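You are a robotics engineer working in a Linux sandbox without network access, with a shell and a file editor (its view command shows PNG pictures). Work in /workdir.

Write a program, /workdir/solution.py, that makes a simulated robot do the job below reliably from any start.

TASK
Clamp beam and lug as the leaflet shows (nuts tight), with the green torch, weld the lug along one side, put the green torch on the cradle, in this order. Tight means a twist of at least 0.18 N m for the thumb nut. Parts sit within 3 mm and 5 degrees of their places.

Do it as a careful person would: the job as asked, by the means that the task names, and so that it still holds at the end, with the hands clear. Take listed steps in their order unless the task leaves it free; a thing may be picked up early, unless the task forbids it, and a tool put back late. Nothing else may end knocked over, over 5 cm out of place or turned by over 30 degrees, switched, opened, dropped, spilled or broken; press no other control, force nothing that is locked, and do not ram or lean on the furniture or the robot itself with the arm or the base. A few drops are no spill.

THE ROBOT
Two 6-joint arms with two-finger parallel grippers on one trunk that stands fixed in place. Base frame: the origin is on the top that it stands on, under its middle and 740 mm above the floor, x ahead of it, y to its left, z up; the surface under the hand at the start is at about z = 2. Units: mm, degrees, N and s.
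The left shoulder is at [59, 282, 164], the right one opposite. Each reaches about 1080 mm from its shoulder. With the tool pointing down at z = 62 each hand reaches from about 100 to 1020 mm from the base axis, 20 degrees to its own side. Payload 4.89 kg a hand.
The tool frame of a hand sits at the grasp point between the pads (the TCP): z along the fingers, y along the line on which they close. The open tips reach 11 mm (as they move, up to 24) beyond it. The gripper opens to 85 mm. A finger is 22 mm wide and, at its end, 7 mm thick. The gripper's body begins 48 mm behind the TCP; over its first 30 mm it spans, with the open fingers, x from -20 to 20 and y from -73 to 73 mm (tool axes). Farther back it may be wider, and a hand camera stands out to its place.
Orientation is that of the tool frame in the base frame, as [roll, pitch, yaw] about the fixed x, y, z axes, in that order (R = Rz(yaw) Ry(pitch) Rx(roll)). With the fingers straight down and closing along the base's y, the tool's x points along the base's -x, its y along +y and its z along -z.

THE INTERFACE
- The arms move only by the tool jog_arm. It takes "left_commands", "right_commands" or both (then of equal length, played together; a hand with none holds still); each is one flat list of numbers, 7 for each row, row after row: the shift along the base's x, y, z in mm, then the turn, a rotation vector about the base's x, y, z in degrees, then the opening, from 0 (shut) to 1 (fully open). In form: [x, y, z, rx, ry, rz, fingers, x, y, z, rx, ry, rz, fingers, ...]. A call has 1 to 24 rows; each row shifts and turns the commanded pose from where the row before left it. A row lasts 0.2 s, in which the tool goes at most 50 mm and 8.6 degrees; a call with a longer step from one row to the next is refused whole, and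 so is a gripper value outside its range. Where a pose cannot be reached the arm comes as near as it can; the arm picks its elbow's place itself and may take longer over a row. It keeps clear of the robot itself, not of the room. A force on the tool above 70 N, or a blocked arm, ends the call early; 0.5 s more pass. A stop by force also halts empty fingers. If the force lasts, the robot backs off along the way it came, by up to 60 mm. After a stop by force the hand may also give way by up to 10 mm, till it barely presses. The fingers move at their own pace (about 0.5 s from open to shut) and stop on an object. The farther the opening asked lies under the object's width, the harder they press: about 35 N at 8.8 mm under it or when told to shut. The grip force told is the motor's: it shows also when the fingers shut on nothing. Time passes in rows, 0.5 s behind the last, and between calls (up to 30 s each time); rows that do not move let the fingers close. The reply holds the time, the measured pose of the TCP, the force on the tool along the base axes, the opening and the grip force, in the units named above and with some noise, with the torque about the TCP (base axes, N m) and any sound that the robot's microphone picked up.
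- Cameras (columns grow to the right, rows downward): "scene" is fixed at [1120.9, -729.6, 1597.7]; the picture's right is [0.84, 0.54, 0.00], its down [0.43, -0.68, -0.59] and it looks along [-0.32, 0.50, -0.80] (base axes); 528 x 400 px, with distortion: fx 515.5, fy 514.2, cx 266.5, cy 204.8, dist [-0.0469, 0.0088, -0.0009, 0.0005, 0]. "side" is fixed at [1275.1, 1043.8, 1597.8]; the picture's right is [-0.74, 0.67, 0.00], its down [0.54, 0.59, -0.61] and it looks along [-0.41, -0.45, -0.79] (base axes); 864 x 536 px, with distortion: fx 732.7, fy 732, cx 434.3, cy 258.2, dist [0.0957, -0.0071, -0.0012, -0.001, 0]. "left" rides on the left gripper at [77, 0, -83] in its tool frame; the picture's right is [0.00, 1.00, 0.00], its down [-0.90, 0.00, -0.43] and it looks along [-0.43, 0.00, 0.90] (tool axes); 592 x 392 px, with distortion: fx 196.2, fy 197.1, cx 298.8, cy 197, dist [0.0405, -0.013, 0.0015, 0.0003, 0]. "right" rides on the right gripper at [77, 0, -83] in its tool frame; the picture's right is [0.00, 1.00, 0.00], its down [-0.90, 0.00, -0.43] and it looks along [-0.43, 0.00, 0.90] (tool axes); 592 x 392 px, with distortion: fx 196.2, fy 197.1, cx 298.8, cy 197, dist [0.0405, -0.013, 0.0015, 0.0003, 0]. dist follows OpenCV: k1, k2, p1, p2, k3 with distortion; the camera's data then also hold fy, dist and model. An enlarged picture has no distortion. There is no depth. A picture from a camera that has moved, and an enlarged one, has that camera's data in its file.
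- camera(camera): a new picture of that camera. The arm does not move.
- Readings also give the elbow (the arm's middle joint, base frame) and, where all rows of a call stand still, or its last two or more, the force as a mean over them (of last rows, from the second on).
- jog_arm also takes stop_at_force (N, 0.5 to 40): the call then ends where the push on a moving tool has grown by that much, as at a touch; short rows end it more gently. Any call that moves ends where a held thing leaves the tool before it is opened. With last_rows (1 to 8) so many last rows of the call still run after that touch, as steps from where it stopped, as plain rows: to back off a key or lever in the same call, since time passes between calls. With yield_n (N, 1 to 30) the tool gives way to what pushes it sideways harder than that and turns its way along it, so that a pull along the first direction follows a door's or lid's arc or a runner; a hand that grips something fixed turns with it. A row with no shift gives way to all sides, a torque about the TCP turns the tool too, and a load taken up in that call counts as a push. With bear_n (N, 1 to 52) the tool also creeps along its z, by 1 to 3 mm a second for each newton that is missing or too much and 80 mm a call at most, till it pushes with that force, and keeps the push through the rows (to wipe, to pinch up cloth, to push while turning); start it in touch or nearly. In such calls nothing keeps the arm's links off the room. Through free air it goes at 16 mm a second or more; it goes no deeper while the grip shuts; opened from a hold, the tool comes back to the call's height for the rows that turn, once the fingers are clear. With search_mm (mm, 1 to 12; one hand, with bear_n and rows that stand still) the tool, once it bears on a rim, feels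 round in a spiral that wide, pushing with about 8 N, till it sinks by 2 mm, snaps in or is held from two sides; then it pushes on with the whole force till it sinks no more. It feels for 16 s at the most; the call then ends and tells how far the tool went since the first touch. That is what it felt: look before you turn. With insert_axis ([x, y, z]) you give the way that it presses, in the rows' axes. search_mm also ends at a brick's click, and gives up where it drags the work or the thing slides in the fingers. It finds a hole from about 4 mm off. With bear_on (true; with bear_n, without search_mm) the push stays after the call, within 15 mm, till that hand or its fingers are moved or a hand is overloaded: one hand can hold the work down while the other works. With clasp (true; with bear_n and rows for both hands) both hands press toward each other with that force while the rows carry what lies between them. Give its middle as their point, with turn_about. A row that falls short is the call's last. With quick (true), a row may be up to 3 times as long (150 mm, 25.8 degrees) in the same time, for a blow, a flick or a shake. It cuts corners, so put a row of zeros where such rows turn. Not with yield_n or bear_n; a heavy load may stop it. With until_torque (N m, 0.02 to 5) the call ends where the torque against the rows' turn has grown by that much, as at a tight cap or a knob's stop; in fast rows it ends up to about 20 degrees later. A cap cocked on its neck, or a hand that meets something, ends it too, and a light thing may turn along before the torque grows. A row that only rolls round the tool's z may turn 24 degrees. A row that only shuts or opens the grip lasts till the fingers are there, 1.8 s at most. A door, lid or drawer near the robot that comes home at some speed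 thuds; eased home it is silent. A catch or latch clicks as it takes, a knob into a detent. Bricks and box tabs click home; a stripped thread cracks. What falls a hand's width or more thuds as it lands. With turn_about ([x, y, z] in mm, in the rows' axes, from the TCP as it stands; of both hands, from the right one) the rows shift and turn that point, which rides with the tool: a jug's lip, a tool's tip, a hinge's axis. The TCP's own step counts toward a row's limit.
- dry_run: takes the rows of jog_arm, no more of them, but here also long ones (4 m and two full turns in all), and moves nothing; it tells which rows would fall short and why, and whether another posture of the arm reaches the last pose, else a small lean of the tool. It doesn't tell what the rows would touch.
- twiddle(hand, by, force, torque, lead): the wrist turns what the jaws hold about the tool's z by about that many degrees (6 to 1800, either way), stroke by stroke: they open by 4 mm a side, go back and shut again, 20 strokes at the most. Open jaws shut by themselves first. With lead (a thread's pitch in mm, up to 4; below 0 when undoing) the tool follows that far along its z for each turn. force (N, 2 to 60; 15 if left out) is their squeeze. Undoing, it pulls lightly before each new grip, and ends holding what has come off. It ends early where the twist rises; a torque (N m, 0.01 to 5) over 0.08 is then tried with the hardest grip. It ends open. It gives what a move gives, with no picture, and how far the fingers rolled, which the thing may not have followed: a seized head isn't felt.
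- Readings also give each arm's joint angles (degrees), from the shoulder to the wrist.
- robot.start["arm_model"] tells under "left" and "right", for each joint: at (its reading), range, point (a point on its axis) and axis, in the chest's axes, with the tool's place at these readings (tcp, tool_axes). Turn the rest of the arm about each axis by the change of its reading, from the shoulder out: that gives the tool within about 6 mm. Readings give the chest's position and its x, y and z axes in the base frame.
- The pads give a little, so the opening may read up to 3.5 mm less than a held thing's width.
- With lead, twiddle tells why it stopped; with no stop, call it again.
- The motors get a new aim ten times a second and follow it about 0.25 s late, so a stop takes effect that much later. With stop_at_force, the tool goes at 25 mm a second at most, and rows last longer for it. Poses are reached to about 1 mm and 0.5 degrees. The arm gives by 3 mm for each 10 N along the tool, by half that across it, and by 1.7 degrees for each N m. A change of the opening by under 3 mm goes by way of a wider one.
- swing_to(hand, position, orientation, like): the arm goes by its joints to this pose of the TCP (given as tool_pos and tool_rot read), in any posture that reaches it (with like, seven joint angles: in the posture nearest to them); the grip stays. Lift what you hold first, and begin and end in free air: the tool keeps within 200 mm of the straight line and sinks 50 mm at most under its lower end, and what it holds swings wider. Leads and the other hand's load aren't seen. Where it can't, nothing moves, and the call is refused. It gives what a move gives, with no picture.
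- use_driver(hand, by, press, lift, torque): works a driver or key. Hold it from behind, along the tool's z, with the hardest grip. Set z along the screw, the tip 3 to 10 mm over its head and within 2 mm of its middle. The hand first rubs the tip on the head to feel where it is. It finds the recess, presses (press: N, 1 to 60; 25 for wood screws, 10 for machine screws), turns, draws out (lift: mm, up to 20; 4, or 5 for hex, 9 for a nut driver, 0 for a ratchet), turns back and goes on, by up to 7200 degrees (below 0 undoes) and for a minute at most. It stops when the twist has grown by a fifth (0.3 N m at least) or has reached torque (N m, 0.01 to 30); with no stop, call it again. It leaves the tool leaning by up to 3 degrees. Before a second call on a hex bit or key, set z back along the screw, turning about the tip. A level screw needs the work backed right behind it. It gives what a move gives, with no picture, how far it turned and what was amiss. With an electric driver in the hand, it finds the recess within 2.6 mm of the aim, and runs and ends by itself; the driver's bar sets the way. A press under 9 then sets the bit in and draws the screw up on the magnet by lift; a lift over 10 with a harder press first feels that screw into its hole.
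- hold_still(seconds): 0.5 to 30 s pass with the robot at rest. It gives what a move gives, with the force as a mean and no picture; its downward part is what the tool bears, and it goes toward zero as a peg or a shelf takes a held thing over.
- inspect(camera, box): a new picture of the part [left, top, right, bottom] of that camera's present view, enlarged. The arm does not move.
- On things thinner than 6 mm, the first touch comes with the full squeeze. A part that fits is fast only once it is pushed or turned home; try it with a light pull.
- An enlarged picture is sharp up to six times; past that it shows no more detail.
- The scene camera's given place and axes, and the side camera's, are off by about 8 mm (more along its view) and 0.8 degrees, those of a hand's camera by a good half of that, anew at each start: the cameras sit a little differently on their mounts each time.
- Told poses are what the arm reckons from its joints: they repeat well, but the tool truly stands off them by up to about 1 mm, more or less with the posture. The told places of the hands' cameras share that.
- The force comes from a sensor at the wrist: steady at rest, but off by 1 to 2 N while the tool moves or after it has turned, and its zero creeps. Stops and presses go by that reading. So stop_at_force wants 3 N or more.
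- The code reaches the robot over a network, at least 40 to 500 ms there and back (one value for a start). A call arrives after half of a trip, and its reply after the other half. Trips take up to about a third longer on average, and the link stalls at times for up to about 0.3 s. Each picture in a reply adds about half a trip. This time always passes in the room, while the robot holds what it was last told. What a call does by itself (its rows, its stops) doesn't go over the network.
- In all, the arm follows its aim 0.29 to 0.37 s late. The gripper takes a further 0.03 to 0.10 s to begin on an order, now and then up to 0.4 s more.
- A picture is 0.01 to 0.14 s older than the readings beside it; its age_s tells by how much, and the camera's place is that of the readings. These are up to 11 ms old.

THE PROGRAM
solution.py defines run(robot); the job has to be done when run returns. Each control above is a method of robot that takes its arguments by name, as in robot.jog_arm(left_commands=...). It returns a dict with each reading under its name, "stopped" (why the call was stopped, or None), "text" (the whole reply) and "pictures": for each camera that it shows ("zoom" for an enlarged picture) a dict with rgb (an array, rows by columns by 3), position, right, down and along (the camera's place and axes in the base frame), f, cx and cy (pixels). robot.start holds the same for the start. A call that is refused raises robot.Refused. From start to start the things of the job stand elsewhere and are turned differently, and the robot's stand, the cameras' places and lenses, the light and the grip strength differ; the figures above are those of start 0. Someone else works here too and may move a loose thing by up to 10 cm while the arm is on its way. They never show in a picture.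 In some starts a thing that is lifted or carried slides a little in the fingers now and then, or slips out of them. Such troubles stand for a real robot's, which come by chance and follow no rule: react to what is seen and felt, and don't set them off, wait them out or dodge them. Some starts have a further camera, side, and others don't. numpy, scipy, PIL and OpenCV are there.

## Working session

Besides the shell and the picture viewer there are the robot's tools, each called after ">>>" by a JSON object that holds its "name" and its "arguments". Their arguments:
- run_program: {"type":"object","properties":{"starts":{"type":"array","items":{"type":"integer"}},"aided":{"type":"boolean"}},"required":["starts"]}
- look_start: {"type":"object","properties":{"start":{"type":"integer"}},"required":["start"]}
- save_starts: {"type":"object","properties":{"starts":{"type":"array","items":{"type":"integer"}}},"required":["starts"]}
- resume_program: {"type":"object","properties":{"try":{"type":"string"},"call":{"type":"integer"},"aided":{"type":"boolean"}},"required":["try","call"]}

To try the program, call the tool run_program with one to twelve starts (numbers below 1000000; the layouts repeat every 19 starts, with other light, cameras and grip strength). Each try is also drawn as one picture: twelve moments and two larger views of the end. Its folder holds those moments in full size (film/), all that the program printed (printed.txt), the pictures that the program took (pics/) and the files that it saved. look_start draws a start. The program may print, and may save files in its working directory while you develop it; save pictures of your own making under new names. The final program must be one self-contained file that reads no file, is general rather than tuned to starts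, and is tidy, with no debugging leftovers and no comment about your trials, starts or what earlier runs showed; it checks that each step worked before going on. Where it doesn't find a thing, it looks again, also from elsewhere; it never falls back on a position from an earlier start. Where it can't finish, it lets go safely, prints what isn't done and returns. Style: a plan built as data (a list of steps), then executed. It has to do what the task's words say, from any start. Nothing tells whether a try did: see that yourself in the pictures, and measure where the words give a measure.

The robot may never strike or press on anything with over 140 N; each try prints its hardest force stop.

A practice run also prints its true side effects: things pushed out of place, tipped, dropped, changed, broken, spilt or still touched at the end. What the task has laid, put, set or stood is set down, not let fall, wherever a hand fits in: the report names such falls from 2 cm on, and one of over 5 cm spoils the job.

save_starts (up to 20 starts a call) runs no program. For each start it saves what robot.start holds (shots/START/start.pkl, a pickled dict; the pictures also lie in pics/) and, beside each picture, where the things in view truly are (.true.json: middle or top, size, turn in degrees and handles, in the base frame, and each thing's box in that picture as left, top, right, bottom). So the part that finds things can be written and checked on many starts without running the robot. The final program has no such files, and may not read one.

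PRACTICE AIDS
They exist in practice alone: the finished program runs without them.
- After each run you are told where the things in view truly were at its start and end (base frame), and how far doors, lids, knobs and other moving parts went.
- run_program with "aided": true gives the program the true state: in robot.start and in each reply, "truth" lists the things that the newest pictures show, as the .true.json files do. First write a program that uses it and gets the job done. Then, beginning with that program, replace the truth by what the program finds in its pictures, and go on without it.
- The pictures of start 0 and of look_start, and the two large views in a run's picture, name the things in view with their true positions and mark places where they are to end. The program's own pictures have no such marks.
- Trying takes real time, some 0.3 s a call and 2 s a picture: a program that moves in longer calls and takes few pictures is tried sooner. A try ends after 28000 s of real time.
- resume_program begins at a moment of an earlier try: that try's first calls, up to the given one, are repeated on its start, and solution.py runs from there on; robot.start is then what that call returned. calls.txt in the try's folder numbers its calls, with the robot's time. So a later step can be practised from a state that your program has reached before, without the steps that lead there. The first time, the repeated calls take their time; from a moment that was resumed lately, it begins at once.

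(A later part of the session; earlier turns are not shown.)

```bash
cd /workdir && cat src/h_grasps.py
```

```text
# ---------------------------------------------------------------- choosing arm, grasp and place

APPROACH = pose(-70 * Z)
ALL_ROUND = range(-180, 180, 15)
STOP_COST, FAILURE_COST, MOST_LEAN, STOP_ROOM = 4, 3, 93, 10
SHOVING_OPENING, BENCH_RIM = 6, 690


@dataclass
class Grasp:
    """The tool's pose in the thing's frame. Only a precise grasp is good for fitting the thing into its seat."""
    pose: np.ndarray
    width: float
    cost: float
    precise: bool


@dataclass
class Place:
    """Where a thing lies or may be put. lead_in is how far it goes down into what holds it there."""
    pose: np.ndarray
    lead_in: float = 0
    is_seat: bool = False


@dataclass
class Kind:
    """How a part is handled.

    Its seat, and the stops where it is put down for a change of grip, are given in the plate's frame.
    turns are those that leave it the same.
    """
    grasps: list
    seat: Place
    stops: list
    turns: tuple = (np.eye(4),)


def grasps_at(point, closing, width, depth, leans, cost=0.0, precise=False, pointing=-Z):
    """Grasps with the tips so deep past a point, leaning about the closing line, with the camera on either side."""
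    grasps = []
    for lean, side in itertools.product(leans, (closing, -closing)):
        along = spin(lean * closing) @ pointing
        axes = np.column_stack([np.cross(side, along), side, along])
        grasps.append(Grasp(pose(point + (depth - tip_reach(width)) * along, axes), width, cost, precise))
    return grasps


def either_way(*leans):
    return sorted({sign * lean for lean in leans for sign in (1, -1)})


def stops_at(spots, solid, downs, yaws=range(0, 360, 45)):
    return [Place(pose(spot) @ turn_by(yaw) @ rest)
            for rest in [resting(solid, down) for down in downs] for spot in spots for yaw in yaws]


BEAM_TOP = PLATE_TOP + POST_TOP
ON_PLATE = [(x, 0, PLATE_TOP) for x in (-100, 0, 100)]
BESIDE_PLATE = [(x, y, 0) for x in (-170, -85, 0, 85, 170) for y in (-170, 170)]
OUTER_HOLES = [(x, y, PLATE_TOP) for x in (-150, 0, 150) for y in (-75, 75)]
KINDS = {
    "shoe": Kind(
        grasps_at((-18, 0, 66), Y, 30, 16, either_way(0, 15, 30), 0, True)
        + grasps_at((-13, 0, 62), Y, 30, 14, (35, 45, 55), 0.1, True)
        + grasps_at((-18, 0, 62), Y, 30, 14, (-45, -60), 0.1, True)
        + grasps_at((-18.4, 0, 68), X, 34.8, 16, either_way(0, 20), 0.3, True)
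        + grasps_at((-18.4, 0, 66), X, 34.8, 8, either_way(35, 45, 55), 0.5, True)
        + grasps_at((-13, 0, 56), Y, 30, 12, (70, 90, 105), 0.2)
        + grasps_at((-16, 0, 74), Y, 30, 10, ALL_ROUND, 0.6)
        + grasps_at((-18.4, 0, 55), X, 34.8, 7, ALL_ROUND, 0.6)
        + grasps_at((-18.4, 0, 74), X, 34.8, 1, ALL_ROUND, 1.2)
        + grasps_at((12, 0, 16), Y, 68, 10, ALL_ROUND, 0.5)
        + grasps_at((14, 0, 5), Z, 10, 8, either_way(0, 18), 0.6, pointing=-X)
        + [grasp for side in (1, -1) for grasp in
           grasps_at((19, 29 * side, 15), Z, 30, 4, side * np.arange(20, 130, 15), 1, pointing=-X)
           + grasps_at((-24, 27 * side, 5), Z, 10, 6, side * np.arange(60, 170, 15), 1, pointing=-X)],
        Place(pose([-100, 0, PLATE_TOP]), PIN_LENGTH),
        stops_at(ON_PLATE + BESIDE_PLATE, SHOE, (-X, (9, 0, 4), (-1.3, 9.6, 2.3), (-1.3, -9.6, 2.3)))),
    "beam": Kind(
        grasps_at((0, 0, 77), Y, 46, 25, (0, 15, 30), 0, True)
        + grasps_at((0, 0, 77), Y, 46, 16, (40, 50), 0.5, True)
        + grasps_at((25, 0, 77), Y, 46, 20, either_way(0, 20, 40), 2)
        + grasps_at((0, 0, 40), Z, 80, 5, (0, 15, 30), 0.5, pointing=-Y)
        + grasps_at((0, 0, 40), Z, 80, -5, (40, 50), 0.5, pointing=-Y)
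        + grasps_at((0, 13, 77.5), Z, 5, 8, (0,), 3, pointing=-Y)
        + grasps_at((0, 13, 77.5), Z, 5, 4, (30,), 3, pointing=-Y),
        Place(pose((PLATE_TOP + SHOE_FLOOR) * Z), 80),
        stops_at(BESIDE_PLATE + ON_PLATE[1:2], BEAM, (-Z, Y, X), range(0, 180, 30)),
        tuple(pose(40 * Z, spin(180 * axis)) @ pose(-40 * Z) for axis in (0 * X, X, Y, Z))),
    "strap": Kind(
        grasps_at((0, 0, 3), Y, 41, 9, (0,), 0, True)
        + grasps_at((0, 0, 3), Y, 41, 7, either_way(10), 0.1, True)
        + grasps_at((0, 0, 3), Y, 41, 5, either_way(25), 0.8, True)
        + grasps_at((72, 0, 38), Y, 22, 14, either_way(0, 20, 40), 0.5)
        + grasps_at((74, 0, 41), Y, 22, 4, ALL_ROUND, 0.9)
        + grasps_at((0, 0, -1), Y, 41, 5, ALL_ROUND, 1.2)
        + grasps_at((38, 0, 4), Y, 31, 6, ALL_ROUND, 0.9)
        + [grasp for side in (1, -1) for grasp in
           grasps_at((79.5, -7 * side, 41), X, 37, 7, side * np.arange(30, 160, 15), 1)
           + grasps_at((67, -4 * side, 21), X, 12, 7, (90 * side,), 1)
           + grasps_at((38, 6 * side, 4), Z, 8, 10, side * np.arange(-130, -40, 20), 0.5, pointing=X)],
        Place(pose([STUD_X - 100, 0, BEAM_TOP]), STUD_TOP - POST_TOP),
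        stops_at(BESIDE_PLATE, STRAP, ((1.7, 0, -10), (0.8, 10, 0.6), (0.8, -10, 0.6), (-4.6, 0, 8.9)))),
    "nut": Kind(
        grasps_at((0, 0, 10.5), Y, 29, 6, (0,), 0, True)[:1]
        + grasps_at((0, 0, 12), Y, 29, 3, (15, 25, 35), 0.5)
        + grasps_at((0, 0, 14), Y, 29, 6.5, (45,), 0.5)
        + grasps_at((0, 0, 10.5), Y, 29, 5, (70, 90, 110, 180), 0.5)
        + grasps_at((0, 0, 3), Y, 29, 6.5, (135, 155), 0.5),
        Place(pose([STUD_X - 100, 0, PLATE_TOP + STUD_TOP])),
        stops_at(BESIDE_PLATE, NUT, (-Z, Z), (0,)) + stops_at(OUTER_HOLES, NUT, (X,)),
        tuple(turn_by(yaw) for yaw in range(0, 360, 10))),
    "lug": Kind(
        grasps_at((0, 0, 68), Y, 6, 16, either_way(0, 15, 30, 42), 0, True)
        + grasps_at((0, 0, 26), X, 64, -8.6, (45,), 1)
        + grasps_at((0, 0, 34), X, 64, -4.4, (60,), 1)
        + grasps_at((0, 0, 38), X, 64, 1.7, (90,), 1)
        + grasps_at((0, 0, 42), X, 64, -4.4, (120,), 1)
        + grasps_at((20, 0, 50), Y, 6, 6, ALL_ROUND, 1)
        + grasps_at((18, 0, 14), Y, 6, 6, ALL_ROUND, 1),
        Place(pose(BEAM_TOP * Z), FORK_TOP),
        stops_at(BESIDE_PLATE, LUG, (Y,)),
        (np.eye(4), turn_by(180))),
    "torch": Kind(
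        grasps_at((-88, 0, 0), Y, 30.2, 14, (-26,), 0, True)[1:]
        + grasps_at((-75, 0, 0), Y, 30.2, 10, either_way(0, 20, 40), 0.5, True)
        + grasps_at((-75, 0, 0), Z, 32.2, 6, ALL_ROUND, 1, True, Y),
        Place(TORCH_IN_CRADLE, 20),
        []),
}


@dataclass
class Stance:
    """A hand at a thing, where the thing is or where it is to go."""
    cost: float
    place: Place = None
    opening: float = 0
    lift: np.ndarray = None


@dataclass
class Transfer:
    arm: Arm
    thing: Thing
    grasp: Grasp
    take: Stance
    leave: Stance
    cost: float


def crowding(room, least, ample):
    """A cost that grows from nothing where there is ample room to no end where there is too little."""
    return np.inf if room < least else 3 * (max(ample - room, 0) / (ample - least)) ** 2


def lean_cost(tools):
    lean = np.degrees(np.arccos(np.clip(-tools[..., 2, 2], -1, 1)))
    return np.where(lean > MOST_LEAN, np.inf, (lean / 45) ** 2 + np.maximum(lean - 60, 0) / 6)


def failure_cost(rig, arm, tool):
    """A pose is shunned where something went wrong before, most of all with the same arm, turned the same way."""
    gaps = [(*gap(tool, failed), arm is other) for other, failed in rig.failures]
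    return sum(FAILURE_COST * (1 if same and angle < 20 else 0.6) for distance, angle, same in gaps if distance < 18)


def shoulder_push(rig, arm, joints):
    """How far the shoulder would shove a sign in these postures."""
    return -room_around(arm.posture(joints)[1][:, :Arm.SHOULDER_BALLS], rig.things, 0).min()


def way_cost(rig, arm, thing, frames, opening, held=None):
    """What it costs to take the hand, open so far or with the thing in it, through these poses."""
    joints = arm.joints_for(frames)
    if not arm.allows(joints).all() or np.ptp(joints[:, 5]) > 90:
        return np.inf
    links, hand, load = rig.room(arm, joints, opening, held, rig.all_but(thing), REST_JOINTS)
    return (crowding(links.min(), 2, 22) + crowding(hand.min(), 1, 7) + crowding(load[1:].min(), -3, 2)
            + 0.3 * (joints[0, 5] / 170) ** 2 + shoulder_push(rig, arm, joints) / 30)


def fits_round(solid, grasp, opening):
    """Whether the hand, open so far, gets into a grasp without touching the thing itself."""
    balls = hand_balls(opening)
    return all(np.all(solid.distance(apply(grasp.pose, balls[:, :3] - back * Z)) > balls[:, 3] + 1.5)
               for back in (0, 10, 22, 36))


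def best_stance(rig, arm, thing, place, grasp):
    held = thing.at(inverse(grasp.pose))
    openings = [opening for opening in np.minimum(grasp.width + np.array([18, 10]), FULL_OPENING)
                if fits_round(thing.solid, grasp, opening)]
    best = Stance(np.inf)
    for turn in KINDS[thing.name].turns:
        tool = place.pose @ turn @ grasp.pose
        if lean_cost(tool) >= best.cost or not openings:
            continue
        way_in = [tool, blend(tool, tool @ APPROACH, 0.3), tool @ APPROACH]
        going_in = [way_cost(rig, arm, thing, way_in, opening) + 0.3 * k for k, opening in enumerate(openings)]
        if min(going_in) >= best.cost:
            continue
        lifts = [(place.lead_in + 40) * Z]
        if place.pose is thing.pose:
            lifts.append(10 * Z - 50 * unit(tool[:3, 2] * [1, 1, 0.2]))
        going_out = [way_cost(rig, arm, thing, [shifted(tool, share * lift) for share in (0, 0.3, 0.6, 1)],
                              grasp.width, held) + 3 * k for k, lift in enumerate(lifts)]
        cost = lean_cost(tool) + max(min(going_in), min(going_out)) + failure_cost(rig, arm, tool)
        if cost < best.cost:
            best = Stance(cost, replace(place, pose=place.pose @ turn), openings[np.argmin(going_in)],
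                          lifts[np.argmin(going_out)])
    return best


def least_costs(arm, kind, places):
    """What a stance costs at the least, for each place and grasp."""
    frames = np.array([place.pose for place in places])[:, None] @ np.array(kind.turns)
    costs = []
    for grasp in kind.grasps:
        tools, balls = frames @ grasp.pose, hand_balls(grasp.width)
        above_bench = (tools[..., 2, :3] @ balls[:, :3].T - balls[:, 3]).min(2) + tools[..., 2, 3] > 1
        in_reach = arm.allows(arm.joints_for(tools)).reshape(above_bench.shape)
        costs.append(np.where(above_bench & in_reach, lean_cost(tools), np.inf).min(1))
    return np.transpose(costs)


def free_seats(rig, name):
    seat = KINDS[name].seat
    if name == "torch":
        return [Place(rig.homes[name], seat.lead_in, True)]
    frames = [rig.one("plate").pose @ turn_by(yaw) @ seat.pose for yaw in (0, 180)]
    return [Place(frame, seat.lead_in, True) for frame in frames
            if not any(thing.name == name and gap(thing.pose, frame)[0] < 30 for thing in rig.fitted)]


def free_stops(rig, thing):
    plate = rig.one("plate")
    points = np.pad(thing.solid.points[::4], ((0, 0), (0, 1)), constant_values=1)
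    stops = []
    for stop in KINDS[thing.name].stops:
        balls = points @ (plate.pose @ stop.pose).T - [0, 0, 0, 1]
        if room_around(balls, rig.all_but(thing, plate), floor=-np.inf).min() > STOP_ROOM \
                and room_around(balls + [0, 0, 2 * STOP_ROOM, 0], [plate]).min() > STOP_ROOM:
            stops.append(Place(plate.pose @ stop.pose))
    if thing.name == "lug":
        stops.append(Place(rig.one("holder").pose @ LUG_IN_HOLDER, 18))
    return stops


def first_transfer(rig, thing):
    """The first leg of the cheapest route to a seat, by way of up to three stops.

    Stances are worked out in full only as they come up on the route that looks best.
    """
    kind = KINDS[thing.name]
    seats = free_seats(rig, thing.name)
    at_seat = any(np.linalg.norm(thing.at(seat.pose).middle - thing.middle) < 60 for seat in seats)
    places = [Place(thing.pose, kind.seat.lead_in if at_seat else 15), *seats, *free_stops(rig, thing)]
    is_seat = np.array([place.is_seat for place in places])
    holds = list(itertools.product(rig.arms.values(), kind.grasps))
    costs = np.hstack([least_costs(arm, kind, places) for arm in rig.arms.values()])
    costs += [grasp.cost / 2 + 0.3 for _, grasp in holds]
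    costs[np.ix_(is_seat, [not grasp.precise for _, grasp in holds])] = np.inf
    stances = {}
    while True:
        onward = np.where(is_seat, 0, np.inf)
        for _ in range(4):
            arrivals = costs[1:] + onward[1:, None]
            legs = costs + arrivals.min(0)
            onward = np.where(is_seat, 0, STOP_COST + legs.min(1))
        if onward[0] == np.inf:
            return None
        route, at = [], 0
        while not is_seat[at]:
            hold = legs[at].argmin()
            route += [(at, hold), (1 + arrivals[:, hold].argmin(), hold)]
            at = route[-1][0]
        rough = [key for key in route if key not in stances]
        if not rough:
            arm, grasp = holds[route[0][1]]
            return Transfer(arm, thing, grasp, stances[route[0]], stances[route[1]], onward[0] - STOP_COST)
        for at, hold in rough:
            arm, grasp = holds[hold]
            stances[at, hold] = best_stance(rig, arm, thing, places[at], grasp)
            costs[at, hold] = stances[at, hold].cost + grasp.cost / 2


def choose_transfer(rig, things):
    options = [first_transfer(rig, thing) for thing in things]
    return min(filter(None, options), key=lambda option: option.cost, default=None)


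def shoving_ways(thing, yaw, length):
    """The ways in which nearly shut fingers could slide a thing so far in one direction."""
    way, balls = spin(yaw * Z) @ X, hand_balls(SHOVING_OPENING)
    base = apply(thing.pose, thing.solid.corners)[:, 2].min()
    backs = np.arange(thing.solid.radius + 110, 0, -1)
    leans = [0 * X] + [lean * spin(side * Z) @ way for lean in (20, 35, 48, 60) for side in range(0, 360, 30)]
    for roll, lean in itertools.product(range(0, 360, 90), leans):
        tool = station(thing.middle, yaw + roll, lean) @ pose(-tip_reach(SHOVING_OPENING) * Z)
        tool = shifted(tool, (base + 3.5 - np.min(apply(tool, balls[:, :3])[:, 2] - balls[:, 3])) * Z)
        nearing = np.column_stack([apply(tool, balls[:, :3]), balls[:, 3]]) - backs[:, None, None] * np.append(way, 0)
        touches = np.argwhere(room_around(nearing, [thing], 1, -np.inf) < 0)
        if len(touches) and nearing[(*touches[0], 2)] < base + 25:
            touch = shifted(tool, -backs[touches[0, 0]] * way)
            frames = [shifted(touch, along * way) for along in (-6, 0, length, length - 4)]
            yield [frames[0] @ APPROACH, *frames, frames[-1] @ APPROACH]


def choose_shove(rig, thing):
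    """The arm and the way for a shove that leaves a hemmed-in part where it is easiest to take."""
    options, lying = [], thing.pose
    outline = np.pad(apply(lying, thing.solid.points) + 3 * Z, ((0, 0), (0, 1)))
    for yaw, length in itertools.product(range(0, 360, 30), (12, 22, 45)):
        shift = length * spin(yaw * Z) @ X
        room = room_around(outline + np.linspace(0, 1, 7)[:, None, None] * np.append(shift, 0), rig.all_but(thing)).min(1)
        if room.min() < min(room[0], 1) - 1 or room[-1] > 5 or thing.middle[0] + shift[0] > max(thing.middle[0], BENCH_RIM):
            continue
        ways = [(arm, frames) for frames in shoving_ways(thing, yaw, length) for arm in rig.arms.values()]
        costs = [way_cost(rig, arm, None, frames[:2], SHOVING_OPENING) + way_cost(rig, arm, thing, frames, SHOVING_OPENING)
                 + lean_cost(frames[0]) + failure_cost(rig, arm, frames[2]) for arm, frames in ways]
        if min(costs, default=np.inf) < np.inf:
            thing.pose = shifted(lying, shift)
            transfer = first_transfer(rig, thing)
            thing.pose = lying
            options.append((min(costs) + (transfer.cost if transfer else 40), *ways[np.argmin(costs)]))
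    if not options:
        raise Trouble(f"no hand can get at the {thing.name} as it lies")
    return min(options, key=lambda option: option[0])[1:]
```

```bash
cd /workdir && cat src/i_handling.py src/j_weld.py src/k_plan.py
```

```text
# ---------------------------------------------------------------- taking things and putting them down

FIXTURES = ("plate", "board", "holder", "cradle")
SIGNS = ("card", "leaflet")
CLEAR = 0.68
CLOSE_PLAY = (3, 3, 3, 2, 2, 2)
CLOSE_VIEW_PLAY = (0.7, 0.7, 0.7, 0.08, 0.08, 0.08)
HOVER, OVERTRAVEL = 8, 2.5


def measure(rig, thing, guess=lambda views: ()):
    """Fits a thing to close pictures, among the things that stand fast. Tells whether the pictures bear it out."""
    rig.call("hold_still", seconds=0.5)
    views, others = rig.views_of(thing), rig.all_but(thing)
    landmarks = [other for other in others if other.name in FIXTURES or other in rig.fitted]
    freedom = np.array([1, 1, 1, 0, 0, 0] if thing.name == "nut" else [1] * 6) + 1e-4
    best, found = PLAUSIBLE, None
    for retry in (False, True):
        seen = thing.at(thing.pose)
        if retry:
            guesses = itertools.chain([thing.pose], guess(views))
            seen.pose = best_fit(views, thing, guesses, freedom * FREE, others, CLEAR)[1]
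        for view in views:
            view.mounted(rig.mounts[view.camera])
        fit(views, {seen: freedom * CLOSE_PLAY}, landmarks, others, (2.5, 2, 1.5, 1, 0.7), CLOSE_VIEW_PLAY)
        score = support(views, seen, others)[0]
        if score > best:
            best, found = score + 0.05, seen.pose
        if score > CLEAR:
            break
    if found is not None:
        thing.pose = found
    return found is not None


def measure_grip(rig, arm):
    """Finds out how the held thing sits in the fingers. Gives by how many mm or degrees that has changed."""
    thing, before = arm.held, arm.grip
    seen = measure(rig, thing, lambda views: slid_guesses(views, thing, arm.pose, rig.all_but(thing)))
    rig.check_hold(arm)
    if not seen:
        raise Trouble(f"the {thing.name} cannot be made out in the fingers")
    arm.grip = inverse(arm.pose) @ thing.pose
    return max(gap(before, arm.grip))


def check_bench(rig):
    """Makes sure that the loose things are where they were, and finds those that are not."""
    for arm in rig.arms.values():
        rig.park(arm)
    views = [rig.look("left"), rig.look("right"), *bench_views(rig)]
    for thing in rig.all_but(*rig.fitted):
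        score, count = support(views, thing, rig.things, 1.5)
        if thing.name in SIGNS and score < SURE:
            find(rig, views, thing)
        if thing.name in PARTS and count > 40 and score < 0.3:
            rig.unsettled.setdefault(thing, thing.middle[None])
    for thing, trail in rig.unsettled.items():
        below = trail[:1] * [1, 1, 0.5]
        views += [rig.look(camera, below[0], thing.solid.radius + 90)
                  for camera in rig.finders if rig.finder(camera).shows(below).all()]
    find_all(rig, views, list(rig.unsettled))


def take(rig, arm, thing, grasp, stance):
    rig.park(rig.other(arm))
    rig.set_fingers(arm, stance.opening)
    thing.pose = stance.place.pose
    rig.failures.append((arm, thing.pose @ grasp.pose))
    rig.travel(arm, arm.joints_for(thing.pose @ grasp.pose @ APPROACH)[0])
    rig.unsettled[thing] = thing.middle[None]
    upside_down = [thing.pose @ pose(21 * Z, spin(180 * X))] if thing.name == "nut" else []
    if not measure(rig, thing, lambda views: upside_down) or max(gap(thing.pose, stance.place.pose)) > 8:
        rig.failures.pop()
        raise Trouble(f"the {thing.name} is not where it was")

    tool = thing.pose @ grasp.pose
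    rig.move(arm, tool @ APPROACH)
    arm.way_out = [arm.pose]
    if rig.feel_to(arm, tool, 8, 20) > 2.5:
        raise Trouble(f"the fingers met something on their way to the {thing.name}")
    rig.set_fingers(arm, 0)
    if not -4.5 < arm.opening - grasp.width < 2.5 or arm.opening < 1.5:
        raise Trouble(f"the fingers missed the {thing.name}")

    rig.failures.pop()
    arm.held, arm.grip, arm.held_width = thing, inverse(grasp.pose), arm.opening
    arm.held_from, arm.way_out = replace(stance, place=replace(stance.place, pose=thing.pose)), []
    rig.move(arm, shifted(arm.pose, stance.lift), 0.15)
    measure_grip(rig, arm)


def line_up(rig, arm, place):
    """Brings the held thing to a pose, looking and correcting."""
    for tolerance in (0.5, 0.6, 0.8, 1, 1.5):
        rig.move(arm, place @ inverse(arm.grip), 0.2)
        if measure_grip(rig, arm) < tolerance:
            return
    raise Trouble(f"the {arm.held.name} does not keep its place in the fingers")


def lower(rig, arm, place):
    """Carries the held thing over a place, and lets it down till it is felt to rest there."""
    hover = shifted(place.pose, (place.lead_in + HOVER) * Z)
    rig.travel(arm, arm.joints_for(shifted(hover, 25 * Z) @ inverse(arm.grip))[0])
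    measure_grip(rig, arm)
    for aside in (0 * X, 0 * X, X, -X, Y, -Y):
        line_up(rig, arm, shifted(hover, aside))
        goal = shifted(place.pose, aside) @ inverse(arm.grip)
        rig.move(arm, shifted(goal, (place.lead_in + 5) * Z))
        if rig.feel_to(arm, shifted(goal, -OVERTRAVEL * Z), 8, 8) < OVERTRAVEL + (2 if place.is_seat else 6):
            return
        rig.move(arm, shifted(goal, (place.lead_in + HOVER) * Z), 0.1)
        measure_grip(rig, arm)
    raise Trouble(f"the {arm.held.name} does not go down into its place")


def let_go(rig, arm, opening):
    arm.held, arm.way_out = None, [arm.pose @ APPROACH]
    rig.set_fingers(arm, opening)
    withdraw(rig, arm)


def withdraw(rig, arm):
    if arm.way_out:
        rig.follow(arm, arm.way_out, 0.25)
        arm.way_out = []


def screw_on(rig, arm):
    """Runs the nut down from the top of its stud, and tightens it."""
    arm.held, arm.way_out = None, [arm.pose @ APPROACH]
    for _ in range(4):
        reply = rig.call("twiddle", hand=arm.side, by=1800, force=15, torque=0.3, lead=THREAD_PITCH)
        arm.aim, arm.asked_opening = arm.pose, arm.opening
        if "rose to the torque" in reply["text"]:
            return
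    raise Trouble("the nut does not get tight")


def put(rig, arm, stance):
    thing, place = arm.held, stance.place.pose
    try:
        lower(rig, arm, stance.place)
    except Trouble:
        if arm.held:
            rig.failures.append((arm, place @ inverse(arm.grip)))
        raise
    if thing.name == "nut" and stance.place.is_seat:
        screw_on(rig, arm)
        place = thing.pose = shifted(place, (POST_TOP + STRAP_THICKNESS - STUD_TOP) * Z)
    let_go(rig, arm, stance.opening)
    if not measure(rig, thing):
        raise Trouble(f"the {thing.name} is not where it was put")
    del rig.unsettled[thing]
    distance, angle = gap(thing.pose, place)
    if stance.place.is_seat and (distance > 2.2 or angle > 3.5):
        raise Trouble(f"the {thing.name} sits {distance:.1f} mm and {angle:.1f} degrees off its place")


def push(rig, arm, frames, opening):
    """Slides a thing with the finger tips. The poses are: above, before it, touching, at the end, off it, above."""
    rig.set_fingers(arm, opening)
    rig.failures.append((arm, frames[2]))
    rig.travel(arm, arm.joints_for(frames[0])[0])
    arm.way_out = frames[:1]
    if rig.feel_to(arm, frames[1], 8, 20) < 3:
        for frame in frames[2:4]:
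            rig.feel_to(arm, frame, 12, 18)
        arm.way_out = [arm.pose @ inverse(frames[3]) @ frame for frame in frames[4:]]
    withdraw(rig, arm)


def fit_part(rig, name):
    """Brings a loose part to its seat. If need be it is first shoved clear, or put down for a change of grip."""
    for _ in range(6):
        check_bench(rig)
        loose = [thing for thing in rig.all_but(*rig.fitted) if thing.name == name]
        transfer = choose_transfer(rig, loose)
        if not transfer:
            arm, frames = choose_shove(rig, loose[0])
            rig.unsettled[loose[0]] = loose[0].middle[None]
            push(rig, arm, frames, SHOVING_OPENING)
            continue
        take(rig, transfer.arm, transfer.thing, transfer.grasp, transfer.take)
        put(rig, transfer.arm, transfer.leave)
        if transfer.leave.place.is_seat:
            if name == "shoe":
                transfer.thing.pose = transfer.leave.place.pose
            rig.fitted.append(transfer.thing)
            return
    raise Trouble(f"the {name} does not come to lie so that it can be fitted")


# ---------------------------------------------------------------- welding, and tidying up

STANDOFF, STAND_BACK, WELD_SPEED = 12.5, 40, 5.5
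SEAM_END, BEAD_RIPPLE = LUG_HALF_LENGTH + 1, 0.9
TRIGGER_GRASP = grasps_at((-37, -0.7, 0), Y, 31.5, 9, (28,))[1]
TRIGGER_FREE, TRIGGER_PRESSED = 54, 27
SIGN_TOLERANCE = 25


def seam_frame(rig):
    """The middle of the corner on the lug's far side: x towards the lug, y along the corner, z up."""
    lug = rig.one("lug").pose
    outward = unit(lug[:3, 1] * [1, 1, 0] * np.sign(lug[0, 1]))
    return pose(np.append(lug[:2, 3], BEAM_TOP) + LUG_HALF_THICKNESS * outward,
                np.column_stack([-outward, np.cross(outward, Z), Z]))


def torch_at_seam(rig, along, standoff):
    """The torch's pose with its nozzle aimed at 45 degrees into the corner."""
    return seam_frame(rig) @ pose(along * Y - NOZZLE_END - standoff * NOZZLE_WAY)


def bare_places(rig):
    """The places along the corner that show no bead. A bead is rippled, where the bare corner is smooth."""
    seam = seam_frame(rig)
    places = np.arange(-30, 31, 5)
    patch = grid((-1.5, -2.5), (1.5, 2.5), 0.25) @ [X + Z, Y] + 2.2 * (Z - X)
    ripples = np.full(len(places), -np.inf)
    for camera in rig.finders:
        view = rig.look(camera, seam[:3, 3], 40)
        for k, place in enumerate(places):
            points = apply(seam, patch + place * Y)
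            if view.shows(points.reshape(-1, 3), rig.things).all():
                tone = cv2.remap(view.tone, np.float32(view.project(points)[0]), None, cv2.INTER_LINEAR).mean(2)
                ripples[k] = max(ripples[k], np.std(tone - ndimage.gaussian_filter1d(tone, 4, axis=1)) - view.grain)
    seen = np.isfinite(ripples)
    if seen.mean() < 0.5:
        raise Trouble("the corner to be welded cannot be seen")
    return places[np.interp(places, places[seen], ripples[seen]) < BEAD_RIPPLE]


def take_torch(rig):
    """Takes the torch by the back of its handle; one that has fallen over goes back to its cradle first."""
    arm, torch, grasp = rig.arms["left"], rig.one("torch"), KINDS["torch"].grasps[0]
    check_bench(rig)
    for _ in range(2):
        stance = best_stance(rig, arm, torch, Place(torch.pose, KINDS["torch"].seat.lead_in), grasp)
        if stance.place:
            return take(rig, arm, torch, grasp, stance)
        fit_part(rig, "torch")
        rig.fitted.remove(torch)
    raise Trouble("the left hand cannot take the torch")


def lay_bead(rig, begin, end):
    """The left hand guides the torch; the right one goes along with it and pinches the trigger."""
    holder, helper = rig.arms["left"], rig.arms["right"]
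    torch = holder.held
    line_up(rig, holder, torch_at_seam(rig, begin, STANDOFF))
    rig.set_fingers(helper, TRIGGER_FREE)
    rig.travel(helper, helper.joints_for(shifted(torch.pose @ TRIGGER_GRASP.pose, 50 * Z))[0])
    line_up(rig, holder, torch_at_seam(rig, begin, STANDOFF))

    count = int(np.ceil((end - begin) / (WELD_SPEED * ROW_SECONDS)))
    rows = np.zeros((4 + count, 6))
    rows[4:, :3] = seam_frame(rig)[:3, 1] * (end - begin) / count
    try:
        if rig.feel_to(helper, torch.pose @ TRIGGER_GRASP.pose, 6, 15) > 2.5:
            raise Trouble("the fingers met something on their way to the trigger")
        helper.asked_opening = TRIGGER_PRESSED
        for part in np.array_split(rows, int(np.ceil(len(rows) / ROWS_IN_CALL))):
            stopped = rig.jog({holder: part, helper: part})["stopped"]
            if stopped or abs(helper.opening - TRIGGER_GRASP.width) > 1.8:
                raise Trouble(f"the weld was cut short ({stopped})")
    finally:
        rig.set_fingers(helper, TRIGGER_FREE)
        helper.way_out = [shifted(helper.pose, 50 * Z)]
    withdraw(rig, helper)
    rig.park(helper)
    rig.move(holder, torch_at_seam(rig, end, STAND_BACK) @ inverse(holder.grip), 0.2)


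def weld(rig):
    """Welds what is bare of the corner, till the bead is seen to run from end to end."""
    take_torch(rig)
    arm = rig.arms["left"]
    for _ in range(3):
        rig.travel(arm, arm.joints_for(torch_at_seam(rig, SEAM_END, STAND_BACK) @ inverse(arm.grip))[0])
        measure_grip(rig, arm)
        bare = bare_places(rig)
        if not len(bare):
            return
        begin, end = max(bare[0] - 8, -SEAM_END), min(bare[-1] + 8, SEAM_END)
        rig.move(arm, torch_at_seam(rig, begin, STAND_BACK) @ inverse(arm.grip), 0.2)
        lay_bead(rig, begin, end)
    raise Trouble("the bead does not run from end to end")


def hang_up_torch(rig):
    arm = rig.arms["left"]
    if arm.held:
        put(rig, arm, replace(arm.held_from, place=free_seats(rig, "torch")[0]))
    else:
        check_bench(rig)
        if max(gap(rig.one("torch").pose, rig.homes["torch"])) > 4:
            fit_part(rig, "torch")


def pushing_way(sign, home, height, lean):
    """Tool poses that set the open finger tips on a sign's face, slide it nearly home, and leave it."""
    face = sign.solid.points[sign.solid.points[:, 2] > height - 4, 0].max()
    touch = station((face, 0, height), 0, lean * Y) @ pose([-11, 0, -tip_reach(FULL_OPENING)])
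    return [sign.pose @ pose([12, 0, 100]) @ touch, sign.pose @ pose(12 * X) @ touch, sign.pose @ touch,
            home @ pose(10 * X) @ touch, home @ pose(25 * X) @ touch, home @ pose([25, 0, 100]) @ touch]


def push_back(rig, sign):
    ways = [(arm, pushing_way(sign, rig.homes[sign.name], height, lean))
            for arm in rig.arms.values() for height, lean in ((22, 30), (40, 32), (60, 36), (65, 30))]
    costs = [way_cost(rig, arm, sign, frames, FULL_OPENING) for arm, frames in ways]
    if min(costs) == np.inf:
        raise Trouble(f"no hand can reach the {sign.name}")
    push(rig, *ways[np.argmin(costs)], FULL_OPENING)


def restore_signs(rig):
    """The left shoulder shoves the card when the arm reaches far to the left."""
    for _ in range(3):
        check_bench(rig)
        shoved = [thing for thing in rig.things
                  if thing.name in SIGNS and gap(thing.pose, rig.homes[thing.name])[0] > SIGN_TOLERANCE]
        if not shoved:
            return
        push_back(rig, shoved[0])
    raise Trouble(f"the {shoved[0].name} does not go back to its place")


# ---------------------------------------------------------------- the plan

ATTEMPTS = 8


@dataclass
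class Step:
    title: str
    action: object
    arguments: tuple = ()


PLAN = [
    Step("look the bench over", survey),
    Step("stand the first shoe in its ringed holes", fit_part, ("shoe",)),
    Step("stand the second shoe in its ringed holes", fit_part, ("shoe",)),
    Step("lay the beam into the shoes", fit_part, ("beam",)),
    Step("put the first strap on its stud", fit_part, ("strap",)),
    Step("put the second strap on its stud", fit_part, ("strap",)),
    Step("screw the first nut tight", fit_part, ("nut",)),
    Step("screw the second nut tight", fit_part, ("nut",)),
    Step("set the lug into the forks", fit_part, ("lug",)),
    Step("weld the lug along one side", weld),
    Step("put the torch on its cradle", hang_up_torch),
    Step("leave the card and the leaflet where they stood", restore_signs),
]


def put_back(rig, arm):
    """Sets the held thing down where it came from, by feel alone if it cannot be lined up."""
    place = arm.held_from.place
    try:
        lower(rig, arm, place)
    except Trouble:
        if not arm.held:
            raise
        goal = place.pose @ inverse(arm.grip)
        rig.travel(arm, arm.joints_for(shifted(goal, (place.lead_in + 30) * Z))[0])
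        rig.feel_to(arm, goal, 5, 12)
    let_go(rig, arm, arm.held_from.opening)


def free_hands(rig):
    """Puts back what the hands hold, and draws them away."""
    for arm in (rig.arms["right"], rig.arms["left"]):
        if arm.held:
            put_back(rig, arm)
        elif arm.way_out:
            rig.set_fingers(arm, max(arm.asked_opening, arm.opening + 12 * (arm.squeeze > 3)))
            withdraw(rig, arm)
        rig.park(arm)


def carry_out(rig, step):
    for attempt in range(ATTEMPTS):
        try:
            if attempt:
                free_hands(rig)
            step.action(rig, *step.arguments)
            return True
        except (Trouble, rig.robot.Refused) as trouble:
            print(f"{step.title}: {trouble}")
    return False


def run(robot):
    rig = Rig(robot)
    for number, step in enumerate(PLAN):
        if not carry_out(rig, step):
            print("Not done: " + "; ".join(left.title for left in PLAN[number:]))
            break
    carry_out(rig, Step("take the hands away", free_hands))
```

```bash
cd /workdir && cat dev/h.py dev/load.py dev/sim.py dev/build.py dev/ed.py dev/lg.sh dev/m.py; ls; ls runs 2>/dev/null | tail -30; nproc
```

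```text
# ---- dev harness
import pickle, time, traceback, os, sys
np.set_printoptions(precision=2, suppress=True, linewidth=200)
DEV = dict(n=0, log=None, k=0, rig=None)
RESUME = None   # (state file, first step)
LAST = None
def log(*a):
    if DEV['log'] is None: DEV['log'] = open('log.txt', 'w')
    print(*a, file=DEV['log'], flush=True)
def brief(p): return f"{p[:3,3].round(1)} h{heading(p):.1f} t{angle_between(p[:3,2],Z):.1f}"
class Spy:
    def __init__(s, robot): s._r = robot; s.start = robot.start; s.Refused = robot.Refused
    def __getattr__(s, name):
        def f(**k):
            try: r = getattr(s._r, name)(**k)
            except s._r.Refused as e:
                log('  REFUSED', name, e); raise
            DEV['n'] += 1
            if name not in ('inspect', 'camera'):
                sides = [x for x in ('left', 'right') if x + '_commands' in k or k.get('hand') == x]
                extra = [l for l in r['text'].split('\n') if l and not l.startswith(('left_', 'right_', 'chest', 'clock', 'left joints', 'right joints'))]
                who = [fr.name for fr in traceback.extract_stack()[-8:-1] if fr.name not in ('call', 'jog', 'follow', 'wrapped', '_spy_jog')][-2:]
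                if name == 'hold_still' and DEV['rig']: sides = [x for x, a in DEV['rig'].arms.items() if a.held]
                if sides or extra:
                    log(f"  {DEV['n']} {r.get('clock')}s {'/'.join(who)}", *[f"{x[0]} {r[x+'_tool_pos']} e{(r[x+'_tool_pos']-DEV.get('aims',{}).get(x,np.array(r[x+'_tool_pos']))).round(1).tolist()} F{r[x+'_contact_force']} T{r[x+'_wrist_torque']} o{r[x+'_opening']} g{r[x+'_grasp_force']}".replace(', ', ' ') for x in sides], *extra)
            elif 'truth' in r: DEV['truth'] = r['truth']
            return r
        return f
def _draw(v, things, others):
    im = v.rgb[..., ::-1].copy()
    for t in things:
        i = v.visible_edges(t, [*things, *others])
        if not len(i): continue
        px, _ = v.project(apply(t.pose, t.solid.points[i])); _, _, m, c, ps = v.match_edges(t, i, 0.8)
        for p, ok in zip(px, (np.abs(m) < np.maximum(0.8, 1.1 * ps)) & (c > 0.25)):
            cv2.circle(im, tuple((p * 16).round().astype(int)), 14, ((0, 255, 0) if t is things[0] else (255, 255, 0)) if ok else (0, 0, 255), -1, cv2.LINE_AA, 4)
    return cv2.resize(im, (int(im.shape[1] * 392 / im.shape[0]), 392), interpolation=cv2.INTER_AREA)
def _state(rig):
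    ix = {id(t): k for k, t in enumerate(rig.things)}
    return dict(mounts=rig.mounts, things=[(t.name, t.pose) for t in rig.things], fitted=[ix[id(t)] for t in rig.fitted], unsettled={ix[id(t)]: v for t, v in rig.unsettled.items()}, homes=rig.homes,
                arms={s: (ix.get(id(a.held)), a.grip, a.held_width, a.held_from and (a.held_from.place.pose, a.held_from.place.lead_in, a.held_from.opening), a.asked_opening, a.way_out, a.pose, a.opening) for s, a in rig.arms.items()}, call=DEV['n'])
def _pack(v): return dict(camera=v.camera, balls=v.robot_balls, jpg=cv2.imencode('.jpg', v.rgb, [1, 97])[1], picture=dict(f=v.focal, cx=v.centre[0], cy=v.centre[1], position=v.told[:3, 3], right=v.told[:3, 0], down=v.told[:3, 1], along=v.told[:3, 2]))
_look = Rig.look
def _spy_look(self, *a, **k):
    v = _look(self, *a, **k); DEV.setdefault('views', []).append(v); return v
Rig.look = _spy_look
_jog = Rig.jog
def _spy_jog(self, rows, **o):
    aims = {a: a.aim[:3, 3] + np.sum(r, axis=0)[:3] for a, r in rows.items()}
    DEV['aims'] = {a.side: p for a, p in aims.items()}
    try: return _jog(self, rows, **o)
    finally: DEV['aims'] = {}
Rig.jog = _spy_jog
_measure = measure
def measure(rig, thing, *a, **k):
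    before = thing.pose; DEV['views'] = []; state = _state(rig)
    ok = _measure(rig, thing, *a, **k)
    views = DEV['views']; DEV['k'] += 1; others = rig.all_but(thing)
    log(f" M{DEV['k']} {thing.name} {ok} {brief(thing.pose)} moved {thing.pose[:3,3]-before[:3,3]} {spin_of(thing.pose[:3,:3]@before[:3,:3].T)}", ' '.join('%s %.2f/%d' % (v.camera[:2], *support([v], thing, others)) for v in views))
    pickle.dump(dict(state=state, index=rig.things.index(thing), after=thing.pose, views=[_pack(v) for v in views], poses=[v.pose for v in views]), open(f"m{DEV['k']:03d}.pkl", 'wb'))
    return ok
_find = find
def find(rig, views, thing):
    t = time.process_time(); ok = _find(rig, views, thing)
    log(f" find {thing.name} {ok} {len(views)} views", brief(thing.pose) + ' %.2f/%d' % support(views, thing, rig.things, 1.2) if ok else '', f'{time.process_time()-t:.0f}s')
    return ok
def _with_views(f):
    def wrapped(rig):
        DEV['views'] = []; state = _state(rig)
        try: f(rig)
        finally:
            DEV['k'] += 1
            pickle.dump(dict(state=state, end=_state(rig), views=[_pack(v) for v in DEV['views']]), open(f"b{DEV['k']:03d}.pkl", 'wb'))
        log(f" B{DEV['k']}", ' '.join('%s %.2f/%d' % (t.name, *support(DEV['views'][:2 * len(rig.finders) - 2], t, rig.things, 1.5)) for t in rig.things if t.name in PARTS + SIGNS))
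    return wrapped
check_bench = _with_views(check_bench)
_bare = bare_places
def bare_places(rig):
    DEV['views'] = []; state = _state(rig); r = _bare(rig); DEV['k'] += 1
    pickle.dump(dict(state=state, end=state, views=[_pack(v) for v in DEV['views']]), open(f"b{DEV['k']:03d}.pkl", 'wb'))
    log(f" SEAM{DEV['k']}", r)
    return r
PLAN[0].action = _with_views(survey)
_choose = choose_transfer
def choose_transfer(rig, things):
    t = time.process_time(); m = _choose(rig, things); name = things[0].name
    if not m: return log(f" PLAN {name} SHOVE", things[0].middle.round())
    a, b = m.take.place.pose @ m.grasp.pose, m.leave.place.pose @ m.grasp.pose
    log(f" PLAN {name} {m.thing.middle.round()} {m.arm.side} w{m.grasp.width:.0f} {'' if m.leave.place.is_seat else 'STOP'} to {brief(m.leave.place.pose)} cost {m.cost:.1f} ({m.take.cost:.1f} {m.leave.cost:.1f}) lean {angle_between(a[:3,2],-Z):.0f} {angle_between(b[:3,2],-Z):.0f} {time.process_time()-t:.0f}s")
    return m
_print = print
def print(*a, **k):
    _print(*a, **k)
    if 'file' not in k: log('!!', *a)
_carry = carry_out
def carry_out(rig, step):
    k = ALL.index(step) if step in ALL else 99; DEV['rig'] = rig
    pickle.dump(_state(rig), open(f'state{k}.pkl', 'wb'))
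    log(f"STEP {k} {step.title} (call {DEV['n']}, {time.time()-DEV['t0']:.0f}s)")
    return _carry(rig, step)
ALL = list(PLAN)
_init = Rig.__init__
def _resumed(self, robot):
    if RESUME:
        robot.start = pickle.load(open(f'/workdir/runs/{RESUME[0]}/first.pkl', 'rb'))
    pickle.dump(robot.start, open('first.pkl', 'wb'))
    _init(self, robot)
    if RESUME:
        s = pickle.load(open(f'/workdir/runs/{RESUME[0]}/state{RESUME[1]}.pkl', 'rb'))
        self.call('hold_still', seconds=0.5)
        for a in self.arms.values(): a.aim = a.pose
        self.mounts, self.homes = s['mounts'], s['homes']; DEV['n'] += s['call']
        self.things = [Thing(n, {'plate': PLATE, 'earth lead': FEET_AND_EARTH_LEAD}.get(n) or SEARCHES[n][0], p) for n, p in s['things']]
        self.fitted = [self.things[k] for k in s['fitted']]; self.unsettled = {self.things[k]: v for k, v in s.get('unsettled', {}).items()}
        for side, a in self.arms.items():
            h, a.grip, a.held_width, a.held_from, a.asked_opening, a.way_out = s['arms'][side][:6]
            a.held = None if h is None else self.things[h]
            a.held_from = Stance(0, Place(*a.held_from[:2]), a.held_from[2]) if isinstance(a.held_from, tuple) else None
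Rig.__init__ = _resumed
_run = run
def run(robot):
    DEV['t0'] = time.time()
    PLAN[:] = ALL[RESUME[1] if RESUME else 0:LAST]
    try: _run(Spy(robot))
    except Exception:
        print(traceback.format_exc()[-900:])
    if DEV['rig']: pickle.dump(_state(DEV['rig']), open(f'state{LAST or len(ALL)}.pkl', 'wb'))
    log(f"END call {DEV['n']} {time.time()-DEV['t0']:.0f}s")
DROPS = {}
_take = take
def take(rig, arm, thing, grasp, stance):
    _take(rig, arm, thing, grasp, stance)
    rng = DEV.setdefault('rng', np.random.default_rng(int(abs(rig.finders['scene'].told[:3, 3]).sum() * 10)))
    if rng.uniform() < DROPS.pop(thing.name, 0):
        goal = shifted(arm.pose, rng.normal(size=3) * [7, 7, 0] - 10 * Z) @ pose(rotation=spin(rng.normal(size=3) * 7))
        rig.move(arm, goal, 0.2)
        log(f' DROP {thing.name} from {brief(thing.pose)}')
        held, arm.held = arm.held, None
        rig.set_fingers(arm, arm.opening + 14); rig.call('hold_still', seconds=1); rig.follow(arm, [shifted(arm.pose, 25 * Z)], 0.2); rig.set_fingers(arm, 0)
        raise Trouble(f'TEST DROP {thing.name}')
import pickle,time,glob,json,sys
for _f in sorted(glob.glob('/workdir/src/*.py')): exec(compile(open(_f).read(),_f,'exec'))
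exec(open('/workdir/dev/draw.py').read())
class Fake:
    def __init__(s,start): s.start=start
def start_of(s): return pickle.load(open(f'/workdir/shots/{s}/start.pkl','rb'))
def truth_of(s):
    seen={}
    for f in glob.glob(f'/workdir/shots/{s%19}/pics/*.true.json'):
        for t in json.load(open(f))['things']: seen[(t['name'],tuple(t.get('centre',t.get('top'))))]=t
    return [t for k,t in sorted(seen.items())]
def survey_of(run):
    d=pickle.load(open(f'{run}/survey.pkl','rb'))
    rig=Rig(Fake(d['start']))
    for a in rig.arms.values(): a.joints=REST_JOINTS.copy(); a.pose=a.posture(REST_JOINTS)[0][0]
    return rig,[View(e['camera'],e['picture'],e['balls']).mounted(np.eye(4)) for e in d['log']]
def versus(t,s,key):
    T=min([x for x in truth_of(s) if key in x['name']],key=lambda x:np.linalg.norm(np.array(x['centre'])-t.middle))
    return f"{(t.middle-T['centre']).round(1)} yaw {wrap(heading(t.pose)+180-T['yaw']):.0f} tilt {angle_between(t.pose[:3,2],Z):.0f}/{T['tilt']}"
def add_lead(rig):
    if rig.things and not any(t.name=='earth lead' for t in rig.things): rig.things.append(Thing('earth lead',FEET_AND_EARTH_LEAD,pose(rig.one('plate').pose[:3,3])@turn_by(90)))
def world(run):
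    rig,views=survey_of(run)
    rig.mounts,T=pickle.load(open(run+'/world.pkl','rb'))
    rig.things=[Thing(n,PLATE if n=='plate' else SEARCHES[n][0],p) for n,p in T]; add_lead(rig)
    for v in views: v.mounted(rig.mounts[v.camera])
    return rig,views
def tell(m):
    a,b=m.take.place.pose@m.grasp.pose,m.leave.place.pose@m.grasp.pose
    return f"{m.thing.name} {m.thing.middle[:2].round()} {m.arm.side[0]} w{m.grasp.width:.0f} {'' if m.leave.place.is_seat else 'STOP'} to {m.thing.at(m.leave.place.pose).middle.round()} dn{-m.leave.place.pose[2,:3].round(1)} cost {m.cost:.1f} ({m.take.cost:.1f} {m.leave.cost:.1f}) lean {angle_between(a[:3,2],-Z):.0f} {angle_between(b[:3,2],-Z):.0f}"
def why(rig,arm,thing,place,g,spare=5):
    tool=place@g.pose
    joints = arm.joints_for([tool, blend(tool, tool @ APPROACH, 0.3), tool @ APPROACH, shifted(tool, (KINDS[thing.name].lead_in+40) * Z)])
    head=f'{arm.side[0]} w{g.width:.0f} lean {angle_between(tool[:3,2],-Z):.0f} q{joints[0].round()}'
    if not arm.allows(joints).all(): return head+' joints'
    b=arm.balls(joints,g.width+2*spare)[:,5:]
    out=[]
    for t in rig.all_but(thing)+[None]:
        r=room_around(b,[t] if t else [])
        k=np.unravel_index(r.argmin(),r.shape)
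        out.append((round(float(r.min())-0.1*(t is None),1),t.name if t else 'bench',int(k[0]),int(k[1]+5-35)))
    return f"{head} {sorted(out)[:2]} {rig.room(arm, joints, g.width+2*spare, None, rig.all_but(thing), REST_JOINTS).min(1)[:2].round()}"
def restore(run,s):
    rig=Rig(Fake(pickle.load(open(f'/workdir/runs/{run}/first.pkl','rb'))))
    rig.mounts,rig.homes=s['mounts'],s['homes']
    rig.things=[Thing(n,{'plate': PLATE, 'earth lead': FEET_AND_EARTH_LEAD}.get(n) or SEARCHES[n][0],p) for n,p in s['things']]; add_lead(rig)
    rig.fitted=[rig.things[k] for k in s['fitted']]; rig.unsettled={rig.things[k]:v for k,v in s.get('unsettled',{}).items()}
    for side,a in rig.arms.items():
        h,a.grip,a.held_width,a.held_from,a.asked_opening,a.way_out,a.pose,a.opening=s['arms'][side]
        a.held=None if h is None else rig.things[h]; a.joints=a.joints_for(a.pose)[0]; a.aim=a.pose
    return rig
def unpack(rig,packed):
    return [View(e['camera'],dict(e['picture'],rgb=cv2.imdecode(e['jpg'],1)),e['balls']).mounted(rig.mounts[e['camera']]) for e in packed]
def moment(run,k):
    d=pickle.load(open(f'/workdir/runs/{run}/m{k:03d}.pkl','rb'))
    rig=restore(run,d['state']); return rig,unpack(rig,d['views']),rig.things[d['index']],d
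def bench(run,k,key='state'):
    d=pickle.load(open(f'/workdir/runs/{run}/b{k:03d}.pkl','rb'))
    rig=restore(run,d[key]); return rig,unpack(rig,d['views'])
def state(run,k): return restore(run,pickle.load(open(f'/workdir/runs/{run}/state{k}.pkl','rb')))
def crop(v,things,others,centre,radius,H=300,label=''):
    p,dep=v.project(centre); r=radius*v.focal/dep; sc=H/2/r
    M=np.array([[sc,0,H*0.755-sc*p[0]],[0,sc,H/2-sc*p[1]]])
    im=cv2.warpAffine(v.rgb[...,::-1].copy(),M,(int(H*1.51),H),flags=cv2.INTER_CUBIC)
    for t in things:
        i=v.visible_edges(t,[*things,*others])
        if not len(i): continue
        px,_=v.project(apply(t.pose,t.solid.points[i])); _,_,m,c,ps=v.match_edges(t,i,0.8)
        for q,ok in zip(px@M[:,:2].T+M[:,2],(np.abs(m)<np.maximum(0.8,1.1*ps))&(c>0.25)):
            cv2.circle(im,tuple((q*16).round().astype(int)),16,((0,255,0) if t is things[0] else (255,255,0)) if ok else (0,0,255),-1,cv2.LINE_AA,4)
    cv2.putText(im,label+' '+v.camera,(4,14),0,0.5,(255,0,255),1)
    return im
"""offline dry run of the planner, with travel"""
exec(open('/workdir/dev/load.py').read())
def go(rig,arm,goal):
    t=time.process_time()
    for k,r in enumerate((22,8)):
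        way=rig.way_to(arm,goal,r)
        if way: break
    arm.joints=goal; arm.pose=arm.posture(goal)[0][0]
    t=time.process_time()-t
    return ('NOWAY' if not way else f"{len(way)}{'t'*k}")+(f'({t:.0f}s)' if t>3 else '')
def play(rig,name,quiet=False,ways=True):
    out=[]
    for n in range(5):
        t=time.process_time()
        loose=[x for x in rig.all_but(*rig.fitted) if x.name==name]; m=choose_transfer(rig,loose)
        if not m:
            try: a,fr=choose_shove(rig,loose[0])
            except Trouble as e: out.append('FAIL '+str(e)); return False,out
            sh=fr[3][:3,3]-fr[2][:3,3]; loose[0].pose=shifted(loose[0].pose,sh)
            out.append(f'SHOVE {a.side} {sh.round()} lean {angle_between(fr[0][:3,2],-Z):.0f} room {rig.room(a,a.joints_for(fr),6,None,rig.all_but(loose[0]),REST_JOINTS).min(1).round()} {time.process_time()-t:.0f}s'); continue
        s=tell(m)+f' {time.process_time()-t:.0f}s'; a=m.arm; a.opening=m.take.opening; w=[]
        if ways:
            tool=m.take.place.pose@m.grasp.pose; w.append(go(rig,a,a.joints_for(tool@APPROACH)[0]))
            a.held,a.grip,a.opening=m.thing,inverse(m.grasp.pose),m.grasp.width; a.joints=a.joints_for(shifted(tool,m.take.lift))[0]
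            tool=m.leave.place.pose@m.grasp.pose; w.append(go(rig,a,a.joints_for(shifted(tool,(m.leave.place.lead_in+33)*Z))[0]))
        m.thing.pose=m.leave.place.pose.copy()
        if ways:
            a.held=None; a.opening=m.leave.opening; a.joints=a.joints_for(tool@APPROACH)[0]; w.append(go(rig,a,REST_JOINTS))
        out.append(s+' '+' '.join(w))
        if m.leave.place.is_seat:
            if name=='nut': m.thing.pose=shifted(m.thing.pose,-7*Z)
            rig.fitted.append(m.thing); return True,out
    return False,out+['LOOP']
if __name__=='__main__':
  for run in sys.argv[1:]:
    rig=world('/workdir/runs/'+run)[0] if run.startswith('007') else state(run,1)
    lines=[]
    for name in ('shoe','shoe','beam','strap','strap','nut','nut','lug'):
        ok,out=play(rig,name)
        if not ok or len(out)>1 or 'NOWAY' in out[0] or 't' in out[0].split('s ')[-1]: lines+=out
    print(run,*lines,sep='\n  ',flush=True)
"""build.py [tail.py ...]: concatenates src/*.py and the given dev tails into solution.py"""
import sys,glob
text=''.join(open(f).read() for f in sorted(glob.glob('/workdir/src/*.py')))
for f in sys.argv[1:]:
    text+='\n\n'+(open(f).read() if f.endswith('.py') else f+'\n')
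open('/workdir/solution.py','w').write(text)
compile(text,'solution.py','exec')
print(len(text.split('\n')),'lines')
def sub(p,*pairs):
    p='/workdir/'+p; s=open(p).read()
    for a,b in pairs:
        assert a in s,(p,a)
        s=s.replace(a,b)
    open(p,'w').write(s)
def between(p,a,b,new):
    p='/workdir/'+p; s=open(p).read()
    i=s.index(a); j=s.index(b,i+1) if b else len(s)
    open(p,'w').write(s[:i]+new+s[j:])
# lg.sh run from to
sed -E 's/(left|right) joints allow[^]]*\]//g' /workdir/runs/$1/log.txt | sed -n "/$2/,/$3/p" | cut -c1-${4:-190}
"""m.py run k [k ...]: draws measurements"""
exec(open('/workdir/dev/load.py').read())
ims=[]
for k in sys.argv[2:]:
    rig,views,t,d=moment(sys.argv[1],int(k)); t.pose=d['after']
    for v,p in zip(views,d['poses']):
        v.pose=p; ims.append(crop(v,[t,*[f for f in rig.fitted if f is not t]],rig.things,t.middle,t.solid.radius+5,250,k))
sheet(ims,4)
dev
pics
runs
shots
solution.py
src
start0
013_start43
013_start45
013_start46
013_start48
013_start49
013_start50
013_start51
013_start52
014_start38
014_start4
014_start40
014_start45
014_start46
014_start48
014_start49
014_start50
014_start53
014_start54
014_start55
014_start56
015_start36
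015_start57
015_start58
015_start59
015_start60
015_start61
015_start62
015_start64
015_start65
015_start74
2
```

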